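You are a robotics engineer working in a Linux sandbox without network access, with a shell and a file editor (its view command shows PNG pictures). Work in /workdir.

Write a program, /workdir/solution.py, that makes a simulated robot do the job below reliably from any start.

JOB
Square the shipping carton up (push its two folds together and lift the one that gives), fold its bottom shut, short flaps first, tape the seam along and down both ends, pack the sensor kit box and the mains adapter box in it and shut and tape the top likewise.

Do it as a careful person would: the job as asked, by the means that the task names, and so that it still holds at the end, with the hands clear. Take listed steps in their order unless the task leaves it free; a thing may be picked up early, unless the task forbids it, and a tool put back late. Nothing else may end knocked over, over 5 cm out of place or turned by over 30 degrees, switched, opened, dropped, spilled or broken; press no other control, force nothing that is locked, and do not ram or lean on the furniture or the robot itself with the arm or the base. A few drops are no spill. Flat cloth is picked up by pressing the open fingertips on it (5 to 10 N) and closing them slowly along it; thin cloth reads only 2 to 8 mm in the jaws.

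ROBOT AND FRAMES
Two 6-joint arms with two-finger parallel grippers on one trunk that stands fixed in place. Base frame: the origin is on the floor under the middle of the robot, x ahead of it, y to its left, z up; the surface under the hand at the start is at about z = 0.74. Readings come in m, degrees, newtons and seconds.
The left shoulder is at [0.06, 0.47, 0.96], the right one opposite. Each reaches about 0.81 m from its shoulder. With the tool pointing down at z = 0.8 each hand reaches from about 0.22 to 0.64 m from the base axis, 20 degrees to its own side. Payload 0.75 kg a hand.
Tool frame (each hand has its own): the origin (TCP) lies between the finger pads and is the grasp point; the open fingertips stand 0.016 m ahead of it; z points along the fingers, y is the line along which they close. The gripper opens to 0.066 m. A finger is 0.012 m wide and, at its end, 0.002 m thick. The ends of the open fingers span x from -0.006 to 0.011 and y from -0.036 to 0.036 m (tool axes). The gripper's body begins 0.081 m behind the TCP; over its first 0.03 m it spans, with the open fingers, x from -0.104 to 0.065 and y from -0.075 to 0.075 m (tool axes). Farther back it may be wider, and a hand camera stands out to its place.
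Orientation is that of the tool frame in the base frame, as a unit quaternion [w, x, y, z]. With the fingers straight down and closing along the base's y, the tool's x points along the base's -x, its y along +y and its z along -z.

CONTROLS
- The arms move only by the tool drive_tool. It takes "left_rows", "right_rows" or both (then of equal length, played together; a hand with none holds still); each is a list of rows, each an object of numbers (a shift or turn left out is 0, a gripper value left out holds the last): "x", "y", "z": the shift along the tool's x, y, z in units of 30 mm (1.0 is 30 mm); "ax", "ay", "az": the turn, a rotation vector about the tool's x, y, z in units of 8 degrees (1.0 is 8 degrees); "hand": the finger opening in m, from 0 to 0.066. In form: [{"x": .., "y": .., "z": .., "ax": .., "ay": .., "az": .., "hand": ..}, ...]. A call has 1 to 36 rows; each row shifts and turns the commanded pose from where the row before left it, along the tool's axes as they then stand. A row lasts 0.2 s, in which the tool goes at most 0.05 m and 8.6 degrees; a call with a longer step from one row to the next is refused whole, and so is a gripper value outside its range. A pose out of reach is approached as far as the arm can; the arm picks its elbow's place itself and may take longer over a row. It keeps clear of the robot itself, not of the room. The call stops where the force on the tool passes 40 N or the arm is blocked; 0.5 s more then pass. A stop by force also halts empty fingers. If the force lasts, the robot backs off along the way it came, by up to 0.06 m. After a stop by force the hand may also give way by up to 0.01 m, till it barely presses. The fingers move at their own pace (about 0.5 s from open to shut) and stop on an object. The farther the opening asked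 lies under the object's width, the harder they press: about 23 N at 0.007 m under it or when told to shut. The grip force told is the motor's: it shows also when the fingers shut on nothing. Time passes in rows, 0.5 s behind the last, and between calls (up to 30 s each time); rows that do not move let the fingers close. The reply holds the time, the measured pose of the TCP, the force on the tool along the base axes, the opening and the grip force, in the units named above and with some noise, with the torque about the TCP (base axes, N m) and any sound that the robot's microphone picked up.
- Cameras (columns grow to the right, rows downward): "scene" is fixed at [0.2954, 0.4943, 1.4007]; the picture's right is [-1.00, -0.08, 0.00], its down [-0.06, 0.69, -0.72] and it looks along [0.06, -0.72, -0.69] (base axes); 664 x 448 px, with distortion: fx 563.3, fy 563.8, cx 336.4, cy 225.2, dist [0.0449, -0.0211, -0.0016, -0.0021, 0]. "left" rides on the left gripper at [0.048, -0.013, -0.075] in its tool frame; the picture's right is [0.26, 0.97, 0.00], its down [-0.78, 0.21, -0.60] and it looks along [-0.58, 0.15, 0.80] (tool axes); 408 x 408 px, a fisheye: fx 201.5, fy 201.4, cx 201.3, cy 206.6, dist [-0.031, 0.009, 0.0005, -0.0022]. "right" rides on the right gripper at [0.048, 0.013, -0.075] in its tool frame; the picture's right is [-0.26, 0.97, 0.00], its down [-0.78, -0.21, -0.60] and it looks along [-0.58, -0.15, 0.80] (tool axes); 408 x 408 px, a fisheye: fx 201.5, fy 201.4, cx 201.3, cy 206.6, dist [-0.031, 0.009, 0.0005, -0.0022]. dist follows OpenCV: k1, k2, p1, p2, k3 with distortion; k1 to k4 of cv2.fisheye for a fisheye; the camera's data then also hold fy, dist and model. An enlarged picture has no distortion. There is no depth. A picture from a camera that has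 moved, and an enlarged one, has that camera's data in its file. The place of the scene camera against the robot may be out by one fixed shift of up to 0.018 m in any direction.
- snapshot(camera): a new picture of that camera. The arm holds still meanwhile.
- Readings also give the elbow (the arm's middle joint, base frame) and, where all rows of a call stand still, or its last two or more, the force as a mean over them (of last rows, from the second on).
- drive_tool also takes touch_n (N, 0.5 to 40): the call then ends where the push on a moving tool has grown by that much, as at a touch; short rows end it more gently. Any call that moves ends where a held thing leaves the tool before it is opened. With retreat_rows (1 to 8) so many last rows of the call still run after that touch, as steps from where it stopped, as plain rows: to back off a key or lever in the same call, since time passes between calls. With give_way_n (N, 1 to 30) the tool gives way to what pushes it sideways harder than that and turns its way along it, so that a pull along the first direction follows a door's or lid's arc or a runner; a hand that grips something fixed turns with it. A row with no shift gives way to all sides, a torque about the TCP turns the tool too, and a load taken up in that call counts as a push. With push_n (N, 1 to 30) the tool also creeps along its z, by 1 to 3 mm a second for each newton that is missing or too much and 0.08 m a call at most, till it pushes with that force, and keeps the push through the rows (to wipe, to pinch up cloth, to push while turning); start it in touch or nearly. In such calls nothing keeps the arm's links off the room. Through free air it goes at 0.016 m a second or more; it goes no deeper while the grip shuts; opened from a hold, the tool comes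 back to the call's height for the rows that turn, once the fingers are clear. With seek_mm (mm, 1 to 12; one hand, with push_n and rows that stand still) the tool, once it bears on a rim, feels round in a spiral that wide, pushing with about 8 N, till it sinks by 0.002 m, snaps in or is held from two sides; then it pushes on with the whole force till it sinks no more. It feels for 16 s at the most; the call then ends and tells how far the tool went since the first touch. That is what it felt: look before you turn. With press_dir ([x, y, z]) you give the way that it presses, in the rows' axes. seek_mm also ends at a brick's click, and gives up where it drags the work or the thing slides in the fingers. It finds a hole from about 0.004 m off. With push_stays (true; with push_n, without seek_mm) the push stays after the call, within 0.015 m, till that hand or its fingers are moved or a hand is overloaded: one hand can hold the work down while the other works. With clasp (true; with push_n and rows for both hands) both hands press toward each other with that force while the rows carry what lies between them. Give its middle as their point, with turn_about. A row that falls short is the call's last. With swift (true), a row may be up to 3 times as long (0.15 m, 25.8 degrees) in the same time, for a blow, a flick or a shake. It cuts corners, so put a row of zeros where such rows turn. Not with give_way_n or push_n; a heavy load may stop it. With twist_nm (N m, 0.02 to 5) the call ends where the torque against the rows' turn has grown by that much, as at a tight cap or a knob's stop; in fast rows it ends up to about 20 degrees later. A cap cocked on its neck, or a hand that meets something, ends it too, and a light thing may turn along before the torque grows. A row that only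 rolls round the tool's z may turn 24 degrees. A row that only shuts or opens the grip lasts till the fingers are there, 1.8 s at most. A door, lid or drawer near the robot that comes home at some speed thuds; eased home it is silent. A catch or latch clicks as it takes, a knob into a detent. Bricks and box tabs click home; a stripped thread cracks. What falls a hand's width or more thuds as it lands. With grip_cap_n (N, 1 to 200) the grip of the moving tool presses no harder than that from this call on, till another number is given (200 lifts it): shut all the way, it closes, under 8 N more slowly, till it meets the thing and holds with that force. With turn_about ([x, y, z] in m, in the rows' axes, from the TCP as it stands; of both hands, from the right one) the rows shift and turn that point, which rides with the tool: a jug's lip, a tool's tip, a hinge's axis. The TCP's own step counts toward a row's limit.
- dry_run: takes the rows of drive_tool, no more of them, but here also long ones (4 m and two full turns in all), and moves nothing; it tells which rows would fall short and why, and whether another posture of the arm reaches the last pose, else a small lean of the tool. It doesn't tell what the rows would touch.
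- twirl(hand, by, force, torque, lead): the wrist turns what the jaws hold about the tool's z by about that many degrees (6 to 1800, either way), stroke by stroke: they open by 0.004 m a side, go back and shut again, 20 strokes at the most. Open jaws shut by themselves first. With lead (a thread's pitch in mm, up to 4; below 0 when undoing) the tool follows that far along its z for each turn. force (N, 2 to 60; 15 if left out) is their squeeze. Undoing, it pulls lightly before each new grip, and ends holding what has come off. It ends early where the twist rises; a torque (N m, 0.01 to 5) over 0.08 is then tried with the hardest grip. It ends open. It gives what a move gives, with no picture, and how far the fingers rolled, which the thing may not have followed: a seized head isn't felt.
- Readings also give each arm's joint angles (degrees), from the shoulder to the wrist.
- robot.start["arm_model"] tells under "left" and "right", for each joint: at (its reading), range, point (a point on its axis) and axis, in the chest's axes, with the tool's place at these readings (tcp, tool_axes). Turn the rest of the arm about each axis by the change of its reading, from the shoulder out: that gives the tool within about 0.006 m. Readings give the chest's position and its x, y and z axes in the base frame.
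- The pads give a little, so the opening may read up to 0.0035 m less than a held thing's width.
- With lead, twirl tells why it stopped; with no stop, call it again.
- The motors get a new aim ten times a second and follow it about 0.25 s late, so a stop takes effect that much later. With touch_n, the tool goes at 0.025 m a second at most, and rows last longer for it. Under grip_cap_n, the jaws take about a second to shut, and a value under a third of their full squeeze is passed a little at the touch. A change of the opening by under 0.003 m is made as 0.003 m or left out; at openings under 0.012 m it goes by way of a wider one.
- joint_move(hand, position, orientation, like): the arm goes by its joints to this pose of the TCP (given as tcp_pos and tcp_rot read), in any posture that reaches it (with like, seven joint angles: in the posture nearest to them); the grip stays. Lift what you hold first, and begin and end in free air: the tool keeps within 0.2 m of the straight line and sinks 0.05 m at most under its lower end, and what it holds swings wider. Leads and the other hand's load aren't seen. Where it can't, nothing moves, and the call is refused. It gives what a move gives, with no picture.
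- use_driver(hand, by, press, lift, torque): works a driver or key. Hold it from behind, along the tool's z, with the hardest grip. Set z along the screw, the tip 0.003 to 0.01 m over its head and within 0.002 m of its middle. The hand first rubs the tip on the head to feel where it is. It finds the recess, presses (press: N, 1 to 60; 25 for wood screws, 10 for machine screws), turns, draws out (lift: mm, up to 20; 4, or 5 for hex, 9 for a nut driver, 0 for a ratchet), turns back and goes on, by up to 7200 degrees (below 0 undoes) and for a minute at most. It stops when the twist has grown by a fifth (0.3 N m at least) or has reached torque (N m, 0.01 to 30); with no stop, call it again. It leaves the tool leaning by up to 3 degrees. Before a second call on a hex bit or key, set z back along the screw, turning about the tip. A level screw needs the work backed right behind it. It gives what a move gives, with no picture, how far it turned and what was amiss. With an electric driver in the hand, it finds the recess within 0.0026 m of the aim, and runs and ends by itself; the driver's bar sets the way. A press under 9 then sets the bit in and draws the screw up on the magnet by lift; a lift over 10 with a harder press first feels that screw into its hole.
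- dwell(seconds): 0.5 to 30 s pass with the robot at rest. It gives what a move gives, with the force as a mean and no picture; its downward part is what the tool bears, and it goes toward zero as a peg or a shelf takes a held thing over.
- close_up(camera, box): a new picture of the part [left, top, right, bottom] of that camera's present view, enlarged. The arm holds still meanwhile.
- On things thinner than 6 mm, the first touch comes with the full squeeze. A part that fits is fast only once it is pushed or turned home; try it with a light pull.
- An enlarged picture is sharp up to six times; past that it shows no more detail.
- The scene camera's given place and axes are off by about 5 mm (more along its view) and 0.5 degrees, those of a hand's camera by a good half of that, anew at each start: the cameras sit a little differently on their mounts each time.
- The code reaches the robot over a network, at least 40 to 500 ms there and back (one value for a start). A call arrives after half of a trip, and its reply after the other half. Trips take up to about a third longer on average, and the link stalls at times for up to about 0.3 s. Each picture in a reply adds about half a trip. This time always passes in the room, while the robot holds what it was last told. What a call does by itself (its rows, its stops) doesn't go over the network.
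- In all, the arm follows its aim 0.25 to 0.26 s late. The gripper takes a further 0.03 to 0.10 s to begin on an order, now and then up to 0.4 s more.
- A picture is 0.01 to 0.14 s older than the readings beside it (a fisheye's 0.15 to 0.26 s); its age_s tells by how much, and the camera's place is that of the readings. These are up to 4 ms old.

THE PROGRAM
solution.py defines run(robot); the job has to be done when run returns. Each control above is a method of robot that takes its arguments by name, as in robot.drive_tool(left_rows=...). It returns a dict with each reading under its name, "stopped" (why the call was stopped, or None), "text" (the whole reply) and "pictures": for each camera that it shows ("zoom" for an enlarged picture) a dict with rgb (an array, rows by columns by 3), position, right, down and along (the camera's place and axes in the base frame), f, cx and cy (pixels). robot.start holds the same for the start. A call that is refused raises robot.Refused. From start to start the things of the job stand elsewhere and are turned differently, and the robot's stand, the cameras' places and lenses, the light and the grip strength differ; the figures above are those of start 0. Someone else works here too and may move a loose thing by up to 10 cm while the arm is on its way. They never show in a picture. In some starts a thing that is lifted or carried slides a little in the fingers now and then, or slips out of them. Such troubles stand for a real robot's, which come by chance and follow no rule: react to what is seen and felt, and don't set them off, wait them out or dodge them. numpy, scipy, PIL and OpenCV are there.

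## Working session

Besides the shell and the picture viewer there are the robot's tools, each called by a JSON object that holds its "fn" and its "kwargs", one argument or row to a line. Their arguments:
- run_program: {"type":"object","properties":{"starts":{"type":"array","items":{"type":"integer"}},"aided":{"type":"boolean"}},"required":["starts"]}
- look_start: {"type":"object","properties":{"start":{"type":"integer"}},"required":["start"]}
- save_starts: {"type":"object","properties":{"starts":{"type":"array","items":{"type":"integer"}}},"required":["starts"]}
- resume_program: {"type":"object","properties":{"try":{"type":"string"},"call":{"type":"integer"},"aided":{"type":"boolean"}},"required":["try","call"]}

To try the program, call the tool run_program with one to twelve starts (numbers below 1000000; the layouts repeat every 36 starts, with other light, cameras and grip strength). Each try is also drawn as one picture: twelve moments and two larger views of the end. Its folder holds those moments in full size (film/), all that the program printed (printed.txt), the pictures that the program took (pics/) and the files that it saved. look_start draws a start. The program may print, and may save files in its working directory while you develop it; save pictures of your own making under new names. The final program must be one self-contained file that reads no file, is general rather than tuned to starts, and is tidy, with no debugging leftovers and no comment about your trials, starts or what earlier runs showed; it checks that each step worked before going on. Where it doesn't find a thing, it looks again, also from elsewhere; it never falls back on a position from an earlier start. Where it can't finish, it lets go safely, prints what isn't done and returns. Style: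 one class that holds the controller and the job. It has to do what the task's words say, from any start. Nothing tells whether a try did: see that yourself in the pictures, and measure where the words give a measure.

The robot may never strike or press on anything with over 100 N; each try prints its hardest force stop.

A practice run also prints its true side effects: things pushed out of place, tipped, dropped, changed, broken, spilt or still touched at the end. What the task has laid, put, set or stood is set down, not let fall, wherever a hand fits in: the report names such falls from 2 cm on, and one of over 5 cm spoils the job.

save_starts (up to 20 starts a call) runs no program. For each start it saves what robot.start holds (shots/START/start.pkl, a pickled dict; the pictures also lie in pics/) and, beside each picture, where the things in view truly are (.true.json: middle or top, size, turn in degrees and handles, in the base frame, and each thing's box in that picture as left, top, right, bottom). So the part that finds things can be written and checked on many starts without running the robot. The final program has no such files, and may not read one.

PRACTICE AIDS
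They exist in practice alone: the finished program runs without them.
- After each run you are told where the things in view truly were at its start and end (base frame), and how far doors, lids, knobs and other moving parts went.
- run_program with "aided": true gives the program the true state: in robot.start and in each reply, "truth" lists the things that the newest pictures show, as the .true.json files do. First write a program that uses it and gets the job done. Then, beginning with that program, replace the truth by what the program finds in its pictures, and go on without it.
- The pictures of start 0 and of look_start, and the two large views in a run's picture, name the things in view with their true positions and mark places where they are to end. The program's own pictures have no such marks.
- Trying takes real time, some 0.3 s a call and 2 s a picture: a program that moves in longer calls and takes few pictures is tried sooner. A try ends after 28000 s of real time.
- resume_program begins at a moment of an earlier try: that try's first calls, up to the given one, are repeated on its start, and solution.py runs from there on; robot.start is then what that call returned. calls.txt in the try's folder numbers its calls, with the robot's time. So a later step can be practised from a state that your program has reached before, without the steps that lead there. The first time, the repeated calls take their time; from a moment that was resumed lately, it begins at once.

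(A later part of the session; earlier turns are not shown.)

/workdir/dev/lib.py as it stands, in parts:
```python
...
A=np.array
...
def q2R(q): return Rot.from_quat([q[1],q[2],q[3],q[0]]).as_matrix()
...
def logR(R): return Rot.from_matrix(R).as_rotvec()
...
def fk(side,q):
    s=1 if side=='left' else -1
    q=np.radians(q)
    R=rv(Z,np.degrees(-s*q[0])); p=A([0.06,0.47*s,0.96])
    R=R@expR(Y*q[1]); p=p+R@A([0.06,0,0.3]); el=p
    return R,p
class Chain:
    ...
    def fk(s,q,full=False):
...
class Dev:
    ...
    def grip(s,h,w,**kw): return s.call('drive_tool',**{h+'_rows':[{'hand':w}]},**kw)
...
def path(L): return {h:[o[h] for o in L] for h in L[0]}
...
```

{"fn": "resume_program", "kwargs": {
  "try": "023_start9",
  "call": 67,
  "aided": true
}}

```text
start 9: the program ran to its end; ended at 188 s after 16 calls; force stops 0; side effects: pk carton front bottom is still touched; picture: runs/024_start9/film.png
truly, at the start (base frame, m): sensor kit box middle [0.631, 0.087, 0.76], turned 86.0 degrees; shipping carton inside top [0.406, -0.058, 0.818], turned -90.0 degrees; mains adapter box middle [0.5, 0.184, 0.76], turned 149.0 degrees; shipping carton back bottom flap middle [0.36, -0.208, 0.751], turned to 0.0 degrees (shut 90.0, open 0.0); shipping carton left bottom flap middle [0.366, -0.028, 0.748], turned to 0.0 degrees (shut 90.0, open 0.0); shipping carton front bottom flap middle [0.361, -0.058, 0.742], turned to 0.0 degrees (shut 90.0, open 0.0); blue patch lead middle [0.363, 0.322, 0.743]; shipping carton right bottom flap middle [0.364, -0.238, 0.744], turned to -0.0 degrees (shut 90.0, open 0.0); shipping carton back wall middle [0.449, -0.209, 0.751], turned to 178.0 degrees (shut 90.0, open 0.0); shipping carton left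 wall middle [0.45, -0.029, 0.748], turned to 2.0 degrees (shut 90.0, open 0.0); blue patch plug middle [0.472, 0.298, 0.746], turned -90.0 degrees; shipping carton right wall middle [0.449, -0.239, 0.744], turned to 2.0 degrees (shut 90.0, open 0.0); blue patch plug middle [0.472, 0.346, 0.746], turned -90.0 degrees; shipping carton left top flap middle [0.535, -0.029, 0.748], turned to 0.0 degrees (shut 90.0, open 0.0); shipping carton back top flap middle [0.538, -0.209, 0.751], turned to 0.0 degrees (shut 90.0, open 0.0); shipping carton front top flap middle [0.539, -0.059, 0.742], turned to 0.0 degrees (shut 90.0, open 0.0)
truly, at the end (base frame, m): shipping carton middle [0.458, -0.078, 0.866], turned -25.0 degrees; sensor kit box middle [0.646, 0.088, 0.76], turned 95.0 degrees; shipping carton inside top [0.49, -0.009, 0.911], turned -25.0 degrees; mains adapter box middle [0.523, 0.164, 0.76], turned 153.0 degrees; shipping carton front top flap middle [0.458, -0.078, 0.778], turned to 0.9 degrees (shut 90.0, open 0.0); shipping carton left wall middle [0.396, 0.035, 0.866], turned to 87.0 degrees (shut 90.0, open 0.0); shipping carton front bottom flap middle [0.457, -0.079, 0.955], turned to -0.9 degrees (shut 90.0, open 0.0); shipping carton left bottom flap middle [0.428, 0.018, 0.926], turned to 70.5 degrees (shut 90.0, open 0.0); shipping carton left top flap middle [0.396, 0.035, 0.782], turned to 0.0 degrees (shut 90.0, open 0.0); shipping carton right bottom flap middle [0.558, -0.038, 0.926], turned to 71.1 degrees (shut 90.0, open 0.0); shipping carton right wall middle [0.59, -0.055, 0.866], turned to 87.0 degrees (shut 90.0, open 0.0); shipping carton right top flap middle [0.59, -0.055, 0.782], turned to 0.4 degrees (shut 90.0, open 0.0);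 shipping carton back wall middle [0.529, 0.058, 0.866], turned to 93.0 degrees (shut 90.0, open 0.0); shipping carton back top flap middle [0.528, 0.057, 0.778], turned to 1.2 degrees (shut 90.0, open 0.0); shipping carton back bottom flap middle [0.529, 0.059, 0.955], turned to -1.4 degrees (shut 90.0, open 0.0); red tape gun middle [0.526, -0.412, 0.769], turned -12.0 degrees
truly, parts that move: shipping carton back bottom flap turns from 90 (shut) to 0 (open) degrees: 0 at the start, -1.5 to 0 on the way, -1.4 at the end; shipping carton left bottom flap turns from 90 (shut) to 0 (open) degrees: 0 at the start, 0 to 132.1 on the way, 70.5 at the end; shipping carton front bottom flap turns from 90 (shut) to 0 (open) degrees: 0 at the start, -1.5 to 0.9 on the way, -0.9 at the end; shipping carton right bottom flap turns from 90 (shut) to 0 (open) degrees: -0 at the start, -0 to 132.1 on the way, 71.1 at the end; shipping carton back wall turns from 90 (shut) to 0 (open) degrees: 178 at the start, 89.4 to 178 on the way, 93 at the end; shipping carton left wall turns from 90 (shut) to 0 (open) degrees: 2 at the start, 2 to 90.6 on the way, 87 at the end; shipping carton right wall turns from 90 (shut) to 0 (open) degrees: 2 at the start, 2 to 90.6 on the way, 87 at the end; shipping carton left top flap turns from 90 (shut) to 0 (open) degrees: 0 at the start, 0 to 0 on the way, 0 at the end
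by 0.018 m and 5.0 degrees)
[8] pre l tip=[0.3316 0.0267 0.8918] dp=[-167.  -19.  -83.] dR=[ 6.  2. 48.] F=[-3.  2.  1.] w=0.0 q=[  59.   15.  113.  171.   -8. -169.]
[8] pre r tip=[ 0.441  -0.153   0.8712] dp=[  90.  -37. -104.] dR=[-5. -0. 53.] F=[ 6.  2. -1.] w=0.0 q=[  22.   34.   87. -131.  -70.   66.]
[10] phi0 l tip=[0.3402 0.0038 0.8953] dp=[-143.  -22.  -80.] dR=[ 5.  2. 49.] F=[-2.  6.  0.] w=0.0 q=[  60.   18.  108.  168.  -10. -165.]
[10] phi0 r tip=[ 0.4304 -0.1304  0.8711] dp=[  63.  -34. -104.] dR=[-5.  0. 53.] F=[-3. -3. -1.] w=0.0 q=[  25.   34.   87. -130.  -68.   68.]
wall 87 bot L71 R71 F-1 B-2 top L0 R0 F1 B1 c=[ 0.475 -0.039  0.866] yaw=-45
[11] phi10 l tip=[ 0.3367 -0.005   0.8891] dp=[-140.  -24.  -85.] dR=[ 6.  2. 48.] F=[-6. 10.  0.] w=0.0 q=[  61.   20.  106.  167.  -10. -164.]
[11] phi10 r tip=[ 0.437  -0.1282  0.8723] dp=[  64.  -39. -102.] dR=[-5. -1. 52.] F=[-1. -5. -0.] w=0.0 q=[  25.   34.   87. -130.  -66.   68.]
wall 87 bot L71 R71 F-1 B-2 top L0 R0 F1 B1 c=[ 0.478 -0.038  0.867] yaw=-43
[12] phi20 l tip=[ 0.3373 -0.0132  0.8864] dp=[-134.  -25.  -86.] dR=[ 6.  2. 48.] F=[-7. 12.  3.] w=0.0 q=[  61.   21.  104.  166.  -11. -162.]
[12] phi20 r tip=[ 0.4412 -0.1244  0.8732] dp=[ 62. -42. -99.] dR=[-5. -1. 51.] F=[-0. -8.  1.] w=0.0 q=[  25.   34.   86. -129.  -66.   69.]
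wall 87 bot L71 R71 F-1 B-1 top L0 R0 F1 B1 c=[ 0.481 -0.036  0.867] yaw=-43
[13] phi30 l tip=[ 0.3347 -0.0262  0.8856] dp=[-131.  -31.  -82.] dR=[ 6.  1. 48.] F=[-3.  6.  2.] w=0.0 q=[  62.   23.  102.  164.  -11. -161.]
[13] phi30 r tip=[ 0.4448 -0.1201  0.8697] dp=[ 60. -45. -98.] dR=[-5. -1. 50.] F=[-1. -6.  1.] w=0.0 q=[  25.   35.   86. -129.  -65.   69.]
wall 87 bot L71 R71 F-1 B-1 top L0 R0 F1 B1 c=[ 0.48  -0.03   0.868] yaw=-35
[14] phi45 l tip=[ 0.3459 -0.0331  0.8769] dp=[-113.  -29.  -82.] dR=[ 6.  2. 49.] F=[-2.  5.  2.] w=0.0 q=[  62.   26.  100.  162.  -11. -158.]
[14] phi45 r tip=[ 0.4218 -0.0928  0.8584] dp=[  30.  -26. -101.] dR=[-5. -1. 53.] F=[-5. -3.  2.] w=0.0 q=[  29.   36.   85. -128.  -64.   70.]
wall 88 bot L70 R71 F-1 B-1 top L0 R0 F1 B1 c=[ 0.49  -0.012  0.866] yaw=-27
[15] phi60 l tip=[ 0.3484 -0.0409  0.8637] dp=[-105.  -30.  -84.] dR=[ 6.  1. 49.] F=[-2.  5.  3.] w=0.0 q=[  62.   28.   98.  159.  -10. -155.]
[15] phi60 r tip=[ 0.4215 -0.0863  0.846 ] dp=[  25.  -27. -102.] dR=[-5. -1. 53.] F=[-5. -3.  1.] w=0.0 q=[  30.   38.   85. -127.  -62.   69.]
wall 87 bot L70 R71 F-1 B-1 top L0 R0 F1 B1 c=[ 0.493 -0.01   0.866] yaw=-25
```

```bash
cd /workdir; cut -c1-200 runs/024*/printed.txt | head -14
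```

```text
[3] clasp l tip=[0.3917 0.0525 0.8638] dp=[ -1.   6. -11.] dR=[ 1.  0. -0.] F=[-5.  4.  2.] w=0.0604 q=[  32.   34.   97. -104.  -57.   59.]
[3] clasp r tip=[ 0.344  -0.159   0.8666] dp=[-3. -6. -8.] dR=[-1.  1.  0.] F=[-3. -5.  2.] w=0.0604 q=[ 28.  13. 137. -71. -43.  34.]
wall 88 bot L71 R71 F-1 B-2 top L0 R0 F1 B2 c=[ 0.372 -0.053  0.866] yaw=-100
[4] turned l tip=[ 0.3027 -0.0046  0.8732] dp=[ -4.   5. -12.] dR=[ 1.  0. -0.] F=[-3.  7.  1.] w=0.0604 q=[ 72.  22. 110.  99. -24. -78.]
[4] turned r tip=[ 0.469  -0.1534  0.8743] dp=[  6. -13. -11.] dR=[-1.  1. -2.] F=[-7. -5.  0.] w=0.0604 q=[  21.   56.   48. -136. -102.   63.]
wall 87 bot L71 R71 F-1 B-1 top L0 R0 F1 B1 c=[ 0.428 -0.038  0.866] yaw=-39
  !![6] right hand out of reach, approached as far as the arm can: row 1 (row 1: joint 5 at its end (1 is at the shoulder); short by 0.019 m and 1.0 degrees)
wall 87 bot L71 R71 F-1 B-1 top L0 R0 F1 B1 c=[ 0.426 -0.036  0.866] yaw=-39
  !![8] left hand out of reach, approached as far as the arm can: row 4 (row 4: joint 4 at its end (1 is at the shoulder); short by 0.018 m and 5.0 degrees)
[8] pre l tip=[0.3316 0.0267 0.8918] dp=[-167.  -19.  -83.] dR=[ 6.  2. 48.] F=[-3.  2.  1.] w=0.0 q=[  59.   15.  113.  171.   -8. -169.]
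[8] pre r tip=[ 0.441  -0.153   0.8712] dp=[  90.  -37. -104.] dR=[-5. -0. 53.] F=[ 6.  2. -1.] w=0.0 q=[  22.   34.   87. -131.  -70.   66.]
[10] phi0 l tip=[0.3402 0.0038 0.8953] dp=[-143.  -22.  -80.] dR=[ 5.  2. 49.] F=[-2.  6.  0.] w=0.0 q=[  60.   18.  108.  168.  -10. -165.]
[10] phi0 r tip=[ 0.4304 -0.1304  0.8711] dp=[  63.  -34. -104.] dR=[-5.  0. 53.] F=[-3. -3. -1.] w=0.0 q=[  25.   34.   87. -130.  -68.   68.]
wall 87 bot L71 R71 F-1 B-2 top L0 R0 F1 B1 c=[ 0.475 -0.039  0.866] yaw=-45
```

```bash
cd /workdir; python3 - <<'E'
import pickle,numpy as np,sys
sys.path.insert(0,'dev')
from lib import *
for s in (0,9):
    S=pickle.load(open(f'shots/{s}/start.pkl','rb'))
    if s==0: print(S.keys()); 
    for h in ('left','right'):
        m=S['arm_model'][h]
        if s==0: print(h,m)
        ch=Chain(m); q=A(S[h+'_joint angles'])[[0,1,3,4,5,6]]
        p,R=ch.fk(q); print(s,h,p-S[h+'_tcp_pos'],np.degrees(logR(R@q2R(S[h+'_tcp_rot']).T)))
        p,R,pts,axs=ch.fk(np.zeros(6),True); print(p,R.round(3).tolist()); print(pts.round(4).tolist()); print(axs.round(3).tolist())
E
```

```text
dict_keys(['stopped', 'text', 'time_s', 'left_tcp_pos', 'left_tcp_rot', 'left_force', 'left_wrist_torque', 'left_grip_width', 'left_gripper_force', 'left_joint angles', 'left_elbow', 'right_tcp_pos', 'right_tcp_rot', 'right_force', 'right_wrist_torque', 'right_grip_width', 'right_gripper_force', 'right_joint angles', 'right_elbow', 'chest position', 'chest axes', 'pictures', 'arm_model'])
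left {'at': [61.87, 27.31, 0.0, 48.89, 0.07, 105.13, 61.47], 'range': [[-175.0, 175.0], [-104.0, 70.0], [0.0, 0.0], [2.0, 178.0], [-175.0, 175.0], [-105.0, 126.0], [-175.0, 175.0]], 'point': [[0.06, 0.47, -0.0481], [0.06, 0.47, 0.0], [0.06, 0.47, 0.0], [0.1498, 0.3019, 0.2392], [0.2414, 0.1306, 0.2869], [0.2872, 0.045, 0.3107], [0.2859, 0.0471, 0.206]], 'axis': [[0.0, 0.0, -1.0], [0.8819, 0.4715, 0.0], [0.0, 0.0, 0.0], [0.8819, 0.4715, 0.0], [-0.4579, 0.8565, -0.2384], [0.882, 0.4712, -0.0012], [0.012, -0.02, 0.9997]], 'slides': [False, False, False, False, False, False, False], 'tcp': [0.2849, 0.049, 0.111], 'tool_axes': [[-0.9999, 0.0063, 0.0114], [0.0066, 0.9998, 0.0199], [-0.0112, 0.02, -0.9997]]}
0 left [-0.0002 -0.0003  0.    ] [-0.0421 -0.0298  0.0812]
[0.1196 0.47   1.7597] [[1.0, 0.001, -0.001], [-0.001, 1.0, 0.0], [0.001, -0.0, 1.0]]
[[0.06, 0.47, 0.9119], [0.06, 0.47, 0.96], [0.1196, 0.4699, 1.26], [0.1196, 0.47, 1.46], [0.1197, 0.47, 1.56], [0.1197, 0.4699, 1.6647]]
[[0.0, 0.0, -1.0], [-0.0, 1.0, 0.0], [-0.0, 1.0, -0.0], [-0.0, 0.0, -1.0], [0.0, 1.0, 0.0], [-0.0, -0.0, -1.0]]
right {'at': [24.16, 8.39, 0.0, 83.42, 0.02, 89.41, 23.92], 'range': [[-175.0, 175.0], [-104.0, 70.0], [0.0, 0.0], [2.0, 178.0], [-175.0, 175.0], [-105.0, 126.0], [-175.0, 175.0]], 'point': [[0.06, -0.47, -0.048], [0.06, -0.47, 0.0], [0.06, -0.47, 0.0], [0.1537, -0.428, 0.2881], [0.3361, -0.3461, 0.2818], [0.4273, -0.3052, 0.2786], [0.4252, -0.3061, 0.1739]], 'axis': [[0.0, 0.0, 1.0], [-0.4094, 0.9124, 0.0], [0.0, 0.0, 0.0], [-0.4094, 0.9124, 0.0], [0.9119, 0.4091, -0.0316], [-0.4093, 0.9124, 0.0004], [-0.0197, -0.0084, -0.9998]], 'slides': [False, False, False, False, False, False, False], 'tcp': [0.4234, -0.3069, 0.0789], 'tool_axes': [[-0.9998, -0.0033, 0.0189], [-0.0035, 1.0, -0.0084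], [-0.0189, -0.0084, -0.9998]]}
0 right [0.     0.0002 0.    ] [-0.0328 -0.0894  0.0267]
[ 0.1196 -0.47    1.7598] [[1.0, -0.001, -0.001], [0.001, 1.0, -0.0], [0.001, 0.0, 1.0]]
[[0.06, -0.47, 0.912], [0.06, -0.47, 0.96], [0.1195, -0.47, 1.26], [0.1195, -0.47, 1.46], [0.1196, -0.47, 1.56], [0.1196, -0.47, 1.6648]]
[[0.0, 0.0, 1.0], [-0.0, 1.0, 0.0], [-0.0, 1.0, 0.0], [0.0, -0.0, 1.0], [-0.0, 1.0, 0.0], [0.0, -0.0, 1.0]]
9 left [0.0006 0.0002 0.0001] [-0.0869  0.0154  0.0893]
[0.1195 0.4699 1.7598] [[1.0, 0.001, -0.001], [-0.001, 1.0, -0.0], [0.001, 0.0, 1.0]]
[[0.06, 0.47, 0.912], [0.06, 0.47, 0.96], [0.1195, 0.47, 1.26], [0.1196, 0.47, 1.46], [0.1195, 0.47, 1.5601], [0.1196, 0.47, 1.6648]]
[[0.0, 0.0, -1.0], [-0.0, 1.0, 0.0], [-0.0, 1.0, 0.0], [-0.0, -0.0, -1.0], [-0.0, 1.0, 0.0], [-0.0, 0.0, -1.0]]
9 right [0.0004 0.0002 0.0001] [-0.0256 -0.1057 -0.0918]
[ 0.1194 -0.47    1.7597] [[1.0, -0.001, -0.001], [0.001, 1.0, -0.0], [0.001, 0.0, 1.0]]
[[0.06, -0.47, 0.9119], [0.06, -0.47, 0.96], [0.1196, -0.47, 1.26], [0.1195, -0.47, 1.46], [0.1195, -0.47, 1.5599], [0.1195, -0.47, 1.6647]]
[[0.0, 0.0, 1.0], [0.0, 1.0, 0.0], [0.0, 1.0, 0.0], [0.0, -0.0, 1.0], [0.0, 1.0, -0.0], [0.0, -0.0, 1.0]]
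```

```bash
mkdir -p /workdir/src; cd /workdir; cat > src/a_geom.py <<'E'
import numpy as np
import cv2
from scipy.spatial.transform import Rotation

X, Y, Z = np.eye(3)
HANDS = ("left", "right")
SIDE = {"left": 1, "right": -1}

# The arm: link lengths (m), joint ranges (degrees) and the fingertips' lead over the TCP.
ELBOW = np.array([0.0596, 0.0, 0.3])
FOREARM, HAND, TIP = 0.3, 0.1998, 0.016
JOINTS = [0, 1, 3, 4, 5, 6]
LOW = np.array([-175.0, -104, 2, -175, -105, -175]) + 2
HIGH = np.array([175.0, 70, 178, 175, 126, 175]) - 2


class Trouble(Exception):
    """A step that could not be done."""


def vec(*values):
    return np.array(values, float)


def unit(v):
    return np.asarray(v, float) / np.linalg.norm(v)


def wrap(degrees, period=360):
    return (degrees + period / 2) % period - period / 2


def turn(axis, degrees):
    """Rotation matrices about base axis 0, 1 or 2, for one angle or an array of them."""
    a = np.radians(degrees)
    R = np.zeros(np.shape(a) + (3, 3))
    i, j = (axis + 1) % 3, (axis + 2) % 3
    R[..., axis, axis] = 1
    R[..., i, i] = R[..., j, j] = np.cos(a)
    R[..., j, i] = np.sin(a)
    R[..., i, j] = -np.sin(a)
    return R


def rotvec(R):
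    return Rotation.from_matrix(R).as_rotvec()


def rotation(v):
    return Rotation.from_rotvec(v).as_matrix()


def heading(degrees):
    return turn(2, degrees)[:, 0]


def bearing(v):
    return float(np.degrees(np.arctan2(v[1], v[0])))


def aim(yaw, pitch, roll=0):
    """Tool axes: pointing along `yaw`, `pitch` below the level; at roll 0 the camera bracket is on top."""
    return turn(2, yaw) @ turn(1, 90 + pitch) @ turn(2, roll)


def tips_at(point, R):
    """The tool pose that puts the fingertips at a point."""
    return np.asarray(point, float) - TIP * R[:, 2], R


def blend(a, b, t):
    return a[0] + (b[0] - a[0]) * t, rotation(rotvec(b[1] @ a[1].T) * t) @ a[1]
E
cat > src/b_arm.py <<'E'
class Arms:
    def __init__(self, robot):
        self.robot = robot
        self.state = robot.start
        self.shoulder = {h: vec(0.06, 0.47 * SIDE[h], 0.96) for h in HANDS}
        self.command = {h: self.pose(h) for h in HANDS}
        self.target = {h: self.joints(h) for h in HANDS}

    # ---- readings

    def call(self, name, **arguments):
        reply = getattr(self.robot, name)(**arguments)
        if "left_tcp_pos" in reply:
            self.state = reply
        return reply

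    def pose(self, hand):
        w, x, y, z = self.state[hand + "_tcp_rot"]
        return np.array(self.state[hand + "_tcp_pos"], float), Rotation.from_quat([x, y, z, w]).as_matrix()

    def tips(self, hand):
        p, R = self.pose(hand)
        return p + TIP * R[:, 2]

    def joints(self, hand):
        return np.array(self.state[hand + "_joint angles"], float)[JOINTS]

    def opening(self, hand):
        return self.state[hand + "_grip_width"]

    # ---- kinematics

    def links(self, hand, q):
        """Elbow, wrist, TCP, tool axes and joint axes for one set of joint angles or an array of them."""
        q = np.asarray(q, float)
        s = -SIDE[hand]
        R1 = turn(2, s * q[..., 0])
        R2 = R1 @ turn(1, q[..., 1])
        R3 = R2 @ turn(1, q[..., 2])
        R4 = R3 @ turn(2, s * q[..., 3])
        R = R4 @ turn(1, q[..., 4]) @ turn(2, s * q[..., 5])
        elbow = self.shoulder[hand] + R2 @ ELBOW
        wrist = elbow + FOREARM * R3[..., 2]
        axes = [s * R1[..., 2], R1[..., 1], R1[..., 1], s * R3[..., 2], R4[..., 1], s * R[..., 2]]
        return elbow, wrist, wrist + HAND * R[..., 2], R, axes

    def forward(self, hand, q):
        return self.links(hand, q)[2:4]

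    def jacobian(self, hand, q):
        elbow, wrist, tcp, _, axes = self.links(hand, q)
        pivots = np.array([self.shoulder[hand]] * 2 + [elbow] + [wrist] * 3)
        return np.vstack([np.cross(axes, tcp - pivots).T, np.transpose(axes)])

    def inverse(self, hand, pose, bend):
        """Joint angles for a pose with the wrist bent to the side `bend` (+1 or -1); None if out of reach."""
        p, R = pose
        s = -SIDE[hand]
        w = p - HAND * R[:, 2] - self.shoulder[hand]
        upper, lean = np.linalg.norm(ELBOW), np.arctan2(ELBOW[0], ELBOW[2])
        c = (w @ w - upper ** 2 - FOREARM ** 2) / (2 * upper * FOREARM)
        if abs(c) > 0.985:
            return None
        e = np.arccos(c)
        q2 = np.arctan2(np.hypot(w[0], w[1]), w[2]) - np.arctan2(FOREARM * np.sin(e), upper + FOREARM * c) - lean
        M = (turn(2, bearing(w)) @ turn(1, np.degrees(q2 + e + lean))).T @ R
        q = np.degrees([s * np.arctan2(w[1], w[0]), q2, e + lean,
                        s * np.arctan2(bend * M[1, 2], bend * M[0, 2]),
                        bend * np.arccos(np.clip(M[2, 2], -1, 1)),
                        s * np.arctan2(bend * M[2, 1], -bend * M[2, 0])])
        return q if np.all(q >= LOW) and np.all(q <= HIGH) else None

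    def play(self, paths, grip=None, **options):
        """Send joint paths of equal length as rows. Returns False if the robot stopped on the way."""
        poses = {h: list(zip(*self.forward(h, path))) for h, path in paths.items()}
        count = len(next(iter(poses.values())))
        for first in range(0, count, 36):
            rows = {}
            for h in poses:
                rows[h + "_rows"] = []
                for p, R in poses[h][first:first + 36]:
                    p0, R0 = self.command[h]
                    step = np.r_[R0.T @ (p - p0) / 0.03, np.degrees(rotvec(R0.T @ R)) / 8]
                    rows[h + "_rows"].append(dict(zip(("x", "y", "z", "ax", "ay", "az"), step.tolist())))
                    self.command[h] = p, R
                if grip and h in grip:
                    rows[h + "_rows"][0]["hand"] = float(grip[h])
            reply = self.call("drive_tool", **rows, **options)
            if reply["stopped"] or "out of reach" in reply["text"]:
                for h in poses:
                    self.command[h] = self.pose(h)
                return False
        return True
E
cat > solution.py <<'E'
import sys,pickle
exec(open('/workdir/src/a_geom.py').read()); exec(open('/workdir/src/b_arm.py').read())
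def run(robot):
    a=Arms(robot); rng=np.random.default_rng(1); log=[]
    q={h:a.inverse(h,a.command[h],1) for h in HANDS}
    for k in range(40):
        tg={}
        for h in HANDS:
            s=SIDE[h]
            while True:
                if k%2: t=q[h]+rng.normal(0,1,6)*[1.5,1.5,1.5,4,3,5]*rng.choice([0.5,1,2])
                else:
                    t=a.inverse(h,(vec(rng.uniform(0.28,0.5),s*rng.uniform(0.13,0.35),rng.uniform(0.95,1.1)),aim(-s*rng.uniform(10,100),rng.uniform(10,90),rng.uniform(-60,60))),1)
                    if t is None or t[4]<25 or abs(t[3])>140 or abs(t[5])>150: continue
                P=a.forward(h,np.linspace(q[h],t,20))[0]
                if P[:,2].min()>0.92 and (s*P[:,1]).min()>0.11 and P[:,0].max()<0.55 and np.all(t>LOW) and np.all(t<HIGH): break
            tg[h]=t
        n=int(max(np.abs(tg[h]-q[h]).sum() for h in HANDS)/8)+2
        while True:
            ok=all(np.linalg.norm(np.diff(a.forward(h,np.linspace(q[h],tg[h],n+1))[0],axis=0),axis=1).max()<0.04 for h in HANDS)
            if ok: break
            n+=1
        print(a.play({h:np.linspace(q[h],tg[h],n+1)[1:] for h in HANDS}),end=' ')
        for h in HANDS: log.append((h,q[h],tg[h],a.joints(h),a.state[h+'_force'],a.state[h+'_wrist_torque'],n))
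        q=tg
    pickle.dump(log,open('log.pkl','wb'))
E
```

```text
(no output)
```

{"fn": "run_program", "kwargs": {
  "starts": [9,6],
  "aided": true
}}

```text
start 9: the program ran to its end; ended at 184 s after 45 calls; force stops 0; side effects: none; picture: runs/025_start9/film.png
truly, at the start (base frame, m): sensor kit box middle [0.631, 0.087, 0.76], turned 86.0 degrees; shipping carton inside top [0.406, -0.058, 0.818], turned -90.0 degrees; mains adapter box middle [0.5, 0.184, 0.76], turned 149.0 degrees; shipping carton back bottom flap middle [0.36, -0.208, 0.751], turned to 0.0 degrees (shut 90.0, open 0.0); shipping carton left bottom flap middle [0.366, -0.028, 0.748], turned to 0.0 degrees (shut 90.0, open 0.0); shipping carton front bottom flap middle [0.361, -0.058, 0.742], turned to 0.0 degrees (shut 90.0, open 0.0); blue patch lead middle [0.363, 0.322, 0.743]; shipping carton right bottom flap middle [0.364, -0.238, 0.744], turned to -0.0 degrees (shut 90.0, open 0.0); shipping carton back wall middle [0.449, -0.209, 0.751], turned to 178.0 degrees (shut 90.0, open 0.0); shipping carton left wall middle [0.45, -0.029, 0.748], turned to 2.0 degrees (shut 90.0, open 0.0); blue patch plug middle [0.472, 0.298, 0.746], turned -90.0 degrees; shipping carton right wall middle [0.449, -0.239, 0.744], turned to 2.0 degrees (shut 90.0, open 0.0); blue patch plug middle [0.472, 0.346, 0.746], turned -90.0 degrees; shipping carton left top flap middle [0.535, -0.029, 0.748], turned to 0.0 degrees (shut 90.0, open 0.0); shipping carton back top flap middle [0.538, -0.209, 0.751], turned to 0.0 degrees (shut 90.0, open 0.0); shipping carton front top flap middle [0.539, -0.059, 0.742], turned to 0.0 degrees (shut 90.0, open 0.0)
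truly, at the end (base frame, m): sensor kit box middle [0.631, 0.087, 0.76], turned 86.0 degrees; shipping carton inside top [0.406, -0.058, 0.818], turned -90.0 degrees; mains adapter box middle [0.5, 0.184, 0.76], turned 149.0 degrees; shipping carton back bottom flap middle [0.36, -0.208, 0.751], turned to 0.0 degrees (shut 90.0, open 0.0); shipping carton right bottom flap middle [0.364, -0.238, 0.744], turned to -0.0 degrees (shut 90.0, open 0.0); shipping carton back wall middle [0.449, -0.209, 0.751], turned to 178.0 degrees (shut 90.0, open 0.0); shipping carton right wall middle [0.449, -0.239, 0.744], turned to 2.0 degrees (shut 90.0, open 0.0); shipping carton right top flap middle [0.534, -0.239, 0.744], turned to -0.0 degrees (shut 90.0, open 0.0); shipping carton back top flap middle [0.538, -0.209, 0.751], turned to 0.0 degrees (shut 90.0, open 0.0); red tape gun middle [0.526, -0.412, 0.769], turned -12.0 degrees; shipping carton front bottom flap middle [0.361, -0.058, 0.742], turned to 0.0 degrees (shut 90.0, open 0.0); shipping carton left bottom flap middle [0.366, -0.028, 0.748], turned to 0.0 degrees (shut 90.0, open 0.0); shipping carton left wall middle [0.45, -0.029, 0.748], turned to 2.0 degrees (shut 90.0, open 0.0); blue patch lead middle [0.363, 0.322, 0.743]; blue patch plug middle [0.472, 0.298, 0.746], turned -90.0 degrees; shipping carton front top flap middle [0.539, -0.059, 0.742], turned to 0.0 degrees (shut 90.0, open 0.0)
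truly, parts that move: shipping carton back bottom flap turns from 90 (shut) to 0 (open) degrees: 0 at the start, 0 to 0 on the way, 0 at the end; shipping carton left bottom flap turns from 90 (shut) to 0 (open) degrees: 0 at the start, 0 to 0 on the way, 0 at the end; shipping carton front bottom flap turns from 90 (shut) to 0 (open) degrees: 0 at the start, 0 to 0 on the way, 0 at the end; shipping carton right bottom flap turns from 90 (shut) to 0 (open) degrees: -0 at the start, -0 to -0 on the way, -0 at the end; shipping carton back wall turns from 90 (shut) to 0 (open) degrees: 178 at the start, 178 to 178 on the way, 178 at the end; shipping carton left wall turns from 90 (shut) to 0 (open) degrees: 2 at the start, 2 to 2 on the way, 2 at the end; shipping carton right wall turns from 90 (shut) to 0 (open) degrees: 2 at the start, 2 to 2 on the way, 2 at the end; shipping carton left top flap turns from 90 (shut) to 0 (open) degrees: 0 at the start, 0 to 0 on the way, 0 at the end
True True True True True True True True True True True True True True True True True True True True True True True True True True True True True True True True True True True True True True True True

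start 6: the program ran to its end; ended at 166 s after 45 calls; force stops 0; side effects: none; picture: runs/025_start6/film.png
truly, at the start (base frame, m): shipping carton middle [0.376, -0.065, 0.742], turned -90.0 degrees; sensor kit box middle [0.6, 0.076, 0.76], turned 90.0 degrees; shipping carton inside top [0.331, -0.065, 0.818], turned -90.0 degrees; mains adapter box middle [0.329, 0.132, 0.76], turned 146.0 degrees; shipping carton back wall middle [0.376, -0.215, 0.751], turned to 178.0 degrees (shut 90.0, open 0.0); shipping carton back bottom flap middle [0.287, -0.215, 0.751], turned to 0.0 degrees (shut 90.0, open 0.0); blue patch plug middle [0.422, 0.248, 0.746], turned -90.0 degrees; shipping carton back top flap middle [0.464, -0.215, 0.751], turned to 0.0 degrees (shut 90.0, open 0.0); blue patch lead middle [0.313, 0.272, 0.743]; blue patch plug middle [0.422, 0.296, 0.746], turned -90.0 degrees; shipping carton left wall middle [0.376, -0.035, 0.748], turned to 2.0 degrees (shut 90.0, open 0.0); shipping carton front bottom flap middle [0.287, -0.065, 0.742], turned to 0.0 degrees (shut 90.0, open 0.0); black patch plug middle [0.422, 0.352, 0.746], turned -90.0 degrees; shipping carton front top flap middle [0.464, -0.065, 0.742], turned to 0.0 degrees (shut 90.0, open 0.0); shipping carton left bottom flap middle [0.291, -0.035, 0.748], turned to 0.0 degrees (shut 90.0, open 0.0); shipping carton left top flap middle [0.46, -0.035, 0.748], turned to 0.0 degrees (shut 90.0, open 0.0)
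truly, at the end (base frame, m): shipping carton middle [0.376, -0.065, 0.742], turned -90.0 degrees; sensor kit box middle [0.6, 0.076, 0.76], turned 90.0 degrees; shipping carton inside top [0.331, -0.065, 0.818], turned -90.0 degrees; mains adapter box middle [0.329, 0.132, 0.76], turned 146.0 degrees; shipping carton back wall middle [0.376, -0.215, 0.751], turned to 178.0 degrees (shut 90.0, open 0.0); shipping carton right wall middle [0.376, -0.245, 0.744], turned to 2.0 degrees (shut 90.0, open 0.0); shipping carton back bottom flap middle [0.287, -0.215, 0.751], turned to 0.0 degrees (shut 90.0, open 0.0); shipping carton right bottom flap middle [0.291, -0.245, 0.744], turned to -0.0 degrees (shut 90.0, open 0.0); shipping carton right top flap middle [0.461, -0.245, 0.744], turned to -0.0 degrees (shut 90.0, open 0.0); shipping carton back top flap middle [0.464, -0.215, 0.751], turned to 0.0 degrees (shut 90.0, open 0.0); red tape gun middle [0.434, -0.455, 0.769], turned 8.0 degrees; shipping carton front bottom flap middle [0.287, -0.065, 0.742], turned to 0.0 degrees (shut 90.0, open 0.0); shipping carton left wall middle [0.376, -0.035, 0.748], turned to 2.0 degrees (shut 90.0, open 0.0); shipping carton front top flap middle [0.464, -0.065, 0.742], turned to 0.0 degrees (shut 90.0, open 0.0); shipping carton left bottom flap middle [0.291, -0.035, 0.748], turned to 0.0 degrees (shut 90.0, open 0.0); blue patch lead middle [0.313, 0.272, 0.743]
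truly, parts that move: shipping carton back wall turns from 90 (shut) to 0 (open) degrees: 178 at the start, 178 to 178 on the way, 178 at the end; shipping carton back bottom flap turns from 90 (shut) to 0 (open) degrees: 0 at the start, 0 to 0 on the way, 0 at the end; shipping carton back top flap turns from 90 (shut) to 0 (open) degrees: 0 at the start, 0 to 0 on the way, 0 at the end; shipping carton left wall turns from 90 (shut) to 0 (open) degrees: 2 at the start, 2 to 2 on the way, 2 at the end; shipping carton front bottom flap turns from 90 (shut) to 0 (open) degrees: 0 at the start, 0 to 0 on the way, 0 at the end; shipping carton front top flap turns from 90 (shut) to 0 (open) degrees: 0 at the start, 0 to 0 on the way, 0 at the end; shipping carton left bottom flap turns from 90 (shut) to 0 (open) degrees: 0 at the start, 0 to 0 on the way, 0 at the end; shipping carton left top flap turns from 90 (shut) to 0 (open) degrees: 0 at the start, 0 to 0 on the way, 0 at the end
True True True True True True True True True True True True True True True True True True True True True True True True True True True True True True True True True True True True True True True True
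```

```bash
cd /workdir; cat > tmp/ident.py <<'E'
import pickle,glob
exec(open('/workdir/src/a_geom.py').read()); exec(open('/workdir/src/b_arm.py').read())
np.set_printoptions(precision=3,suppress=True,linewidth=200)
class Rb: start=pickle.load(open('/workdir/shots/0/start.pkl','rb'))
a=Arms(Rb)
for f in sorted(glob.glob('runs/025*/log.pkl')):
    L=pickle.load(open(f,'rb'))
    for h in HANDS:
        D=[l for l in L if l[0]==h]
        q0=np.array([l[1] for l in D]); qc=np.array([l[2] for l in D]); qm=np.array([l[3] for l in D])
        tau=np.array([a.jacobian(h,l[3]).T@np.r_[l[4],l[5]] for l in D])
        e=qm-qc; prev=np.vstack([qm[:1],qm[:-1]]); mv=qm-prev
        print(f[5:16],h)
        for j in range(6):
            big=np.abs(mv[:,j])>0.5; big[0]=False
            el,wr,tcp,R,ax=a.links(h,qm)
            # gravity lever
            piv=[a.shoulder[h],a.shoulder[h],el,wr,wr,wr][j]
            g=np.einsum('ij,ij->i',np.cross((wr+tcp)/2-piv,-Z),ax[j])
            M=np.column_stack([np.ones(len(e)),np.sign(mv[:,j]),g])[big]
            c,res=np.linalg.lstsq(M,e[big,j],rcond=None)[:2]
            M2=np.column_stack([np.radians(e[:,j]),g,np.ones(len(e))]); k=np.linalg.lstsq(M2,tau[:,j],rcond=None)[0]
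            print(f'  j{j+1} off,fric,grav',c,'res',np.std(M@c-e[big,j]).round(2),'| K,g,c',k,'res',np.std(M2@k-tau[:,j]).round(2),'tau sd',tau[:,j].std().round(2))
E
python3 tmp/ident.py
```

```text
025_start6/ left
  j1 off,fric,grav [-0.063 -0.195  0.   ] res 0.17 | K,g,c [15.05  -0.    -0.102] res 0.44 tau sd 0.44
  j2 off,fric,grav [-1.082 -0.553  2.795] res 0.2 | K,g,c [22.655  1.415 -0.283] res 0.53 tau sd 0.58
  j3 off,fric,grav [-0.617 -0.44   3.06 ] res 0.23 | K,g,c [136.606  -6.208   1.158] res 0.79 tau sd 1.35
  j4 off,fric,grav [ 0.026 -0.217 -7.626] res 0.32 | K,g,c [11.889  0.937 -0.067] res 0.22 tau sd 0.23
  j5 off,fric,grav [-0.075 -0.131 -3.526] res 0.2 | K,g,c [-16.292  -0.329  -0.039] res 0.9 tau sd 0.91
  j6 off,fric,grav [-0.208 -0.319 -0.   ] res 0.33 | K,g,c [ 4.739 -0.     0.009] res 0.05 tau sd 0.06
025_start6/ right
  j1 off,fric,grav [-0.101 -0.217  0.   ] res 0.2 | K,g,c [29.899  0.     0.022] res 0.27 tau sd 0.31
  j2 off,fric,grav [-0.712 -0.388  1.604] res 0.26 | K,g,c [39.659  1.958 -0.42 ] res 0.57 tau sd 0.69
  j3 off,fric,grav [-0.268 -0.435  1.734] res 0.32 | K,g,c [94.349 -4.847  1.223] res 0.93 tau sd 1.24
  j4 off,fric,grav [ 0.284 -0.192  0.669] res 0.33 | K,g,c [ 0.265 -0.689  0.031] res 0.21 tau sd 0.21
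  j5 off,fric,grav [ 0.266 -0.201 -0.761] res 0.28 | K,g,c [17.621 -2.348  0.027] res 0.69 tau sd 0.7
  j6 off,fric,grav [ 0.001 -0.216 -0.   ] res 0.3 | K,g,c [4.302 0.    0.014] res 0.05 tau sd 0.06
025_start9/ left
  j1 off,fric,grav [-0.269 -0.247  0.   ] res 0.17 | K,g,c [21.738  0.     0.072] res 0.4 tau sd 0.42
  j2 off,fric,grav [-1.565 -0.683  4.351] res 0.23 | K,g,c [20.337  1.914 -0.527] res 0.55 tau sd 0.61
  j3 off,fric,grav [-1.038 -0.391  4.36 ] res 0.25 | K,g,c [140.232  -9.691   2.161] res 0.92 tau sd 1.4
  j4 off,fric,grav [ 0.543 -0.096 -0.531] res 0.26 | K,g,c [ 8.578 -0.726 -0.103] res 0.24 tau sd 0.25
  j5 off,fric,grav [ 0.018 -0.12  -1.879] res 0.3 | K,g,c [-19.269  -1.923  -0.066] res 0.91 tau sd 0.92
  j6 off,fric,grav [-0.428 -0.386  0.   ] res 0.25 | K,g,c [6.375 0.    0.039] res 0.04 tau sd 0.07
025_start9/ right
  j1 off,fric,grav [-0.152 -0.26   0.   ] res 0.19 | K,g,c [23.563  0.     0.05 ] res 0.27 tau sd 0.3
  j2 off,fric,grav [-0.289 -0.367  0.552] res 0.23 | K,g,c [22.911  1.284 -0.236] res 0.58 tau sd 0.62
  j3 off,fric,grav [-0.034 -0.428  1.036] res 0.21 | K,g,c [127.815  -4.152   0.793] res 0.84 tau sd 1.34
  j4 off,fric,grav [ 0.425 -0.199 -2.307] res 0.39 | K,g,c [-4.407 -1.122  0.087] res 0.21 tau sd 0.22
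  j5 off,fric,grav [ 0.231 -0.154 -2.413] res 0.23 | K,g,c [-2.229 -1.794  0.051] res 0.78 tau sd 0.78
  j6 off,fric,grav [-0.282 -0.356 -0.   ] res 0.44 | K,g,c [4.235 0.    0.027] res 0.06 tau sd 0.07
```

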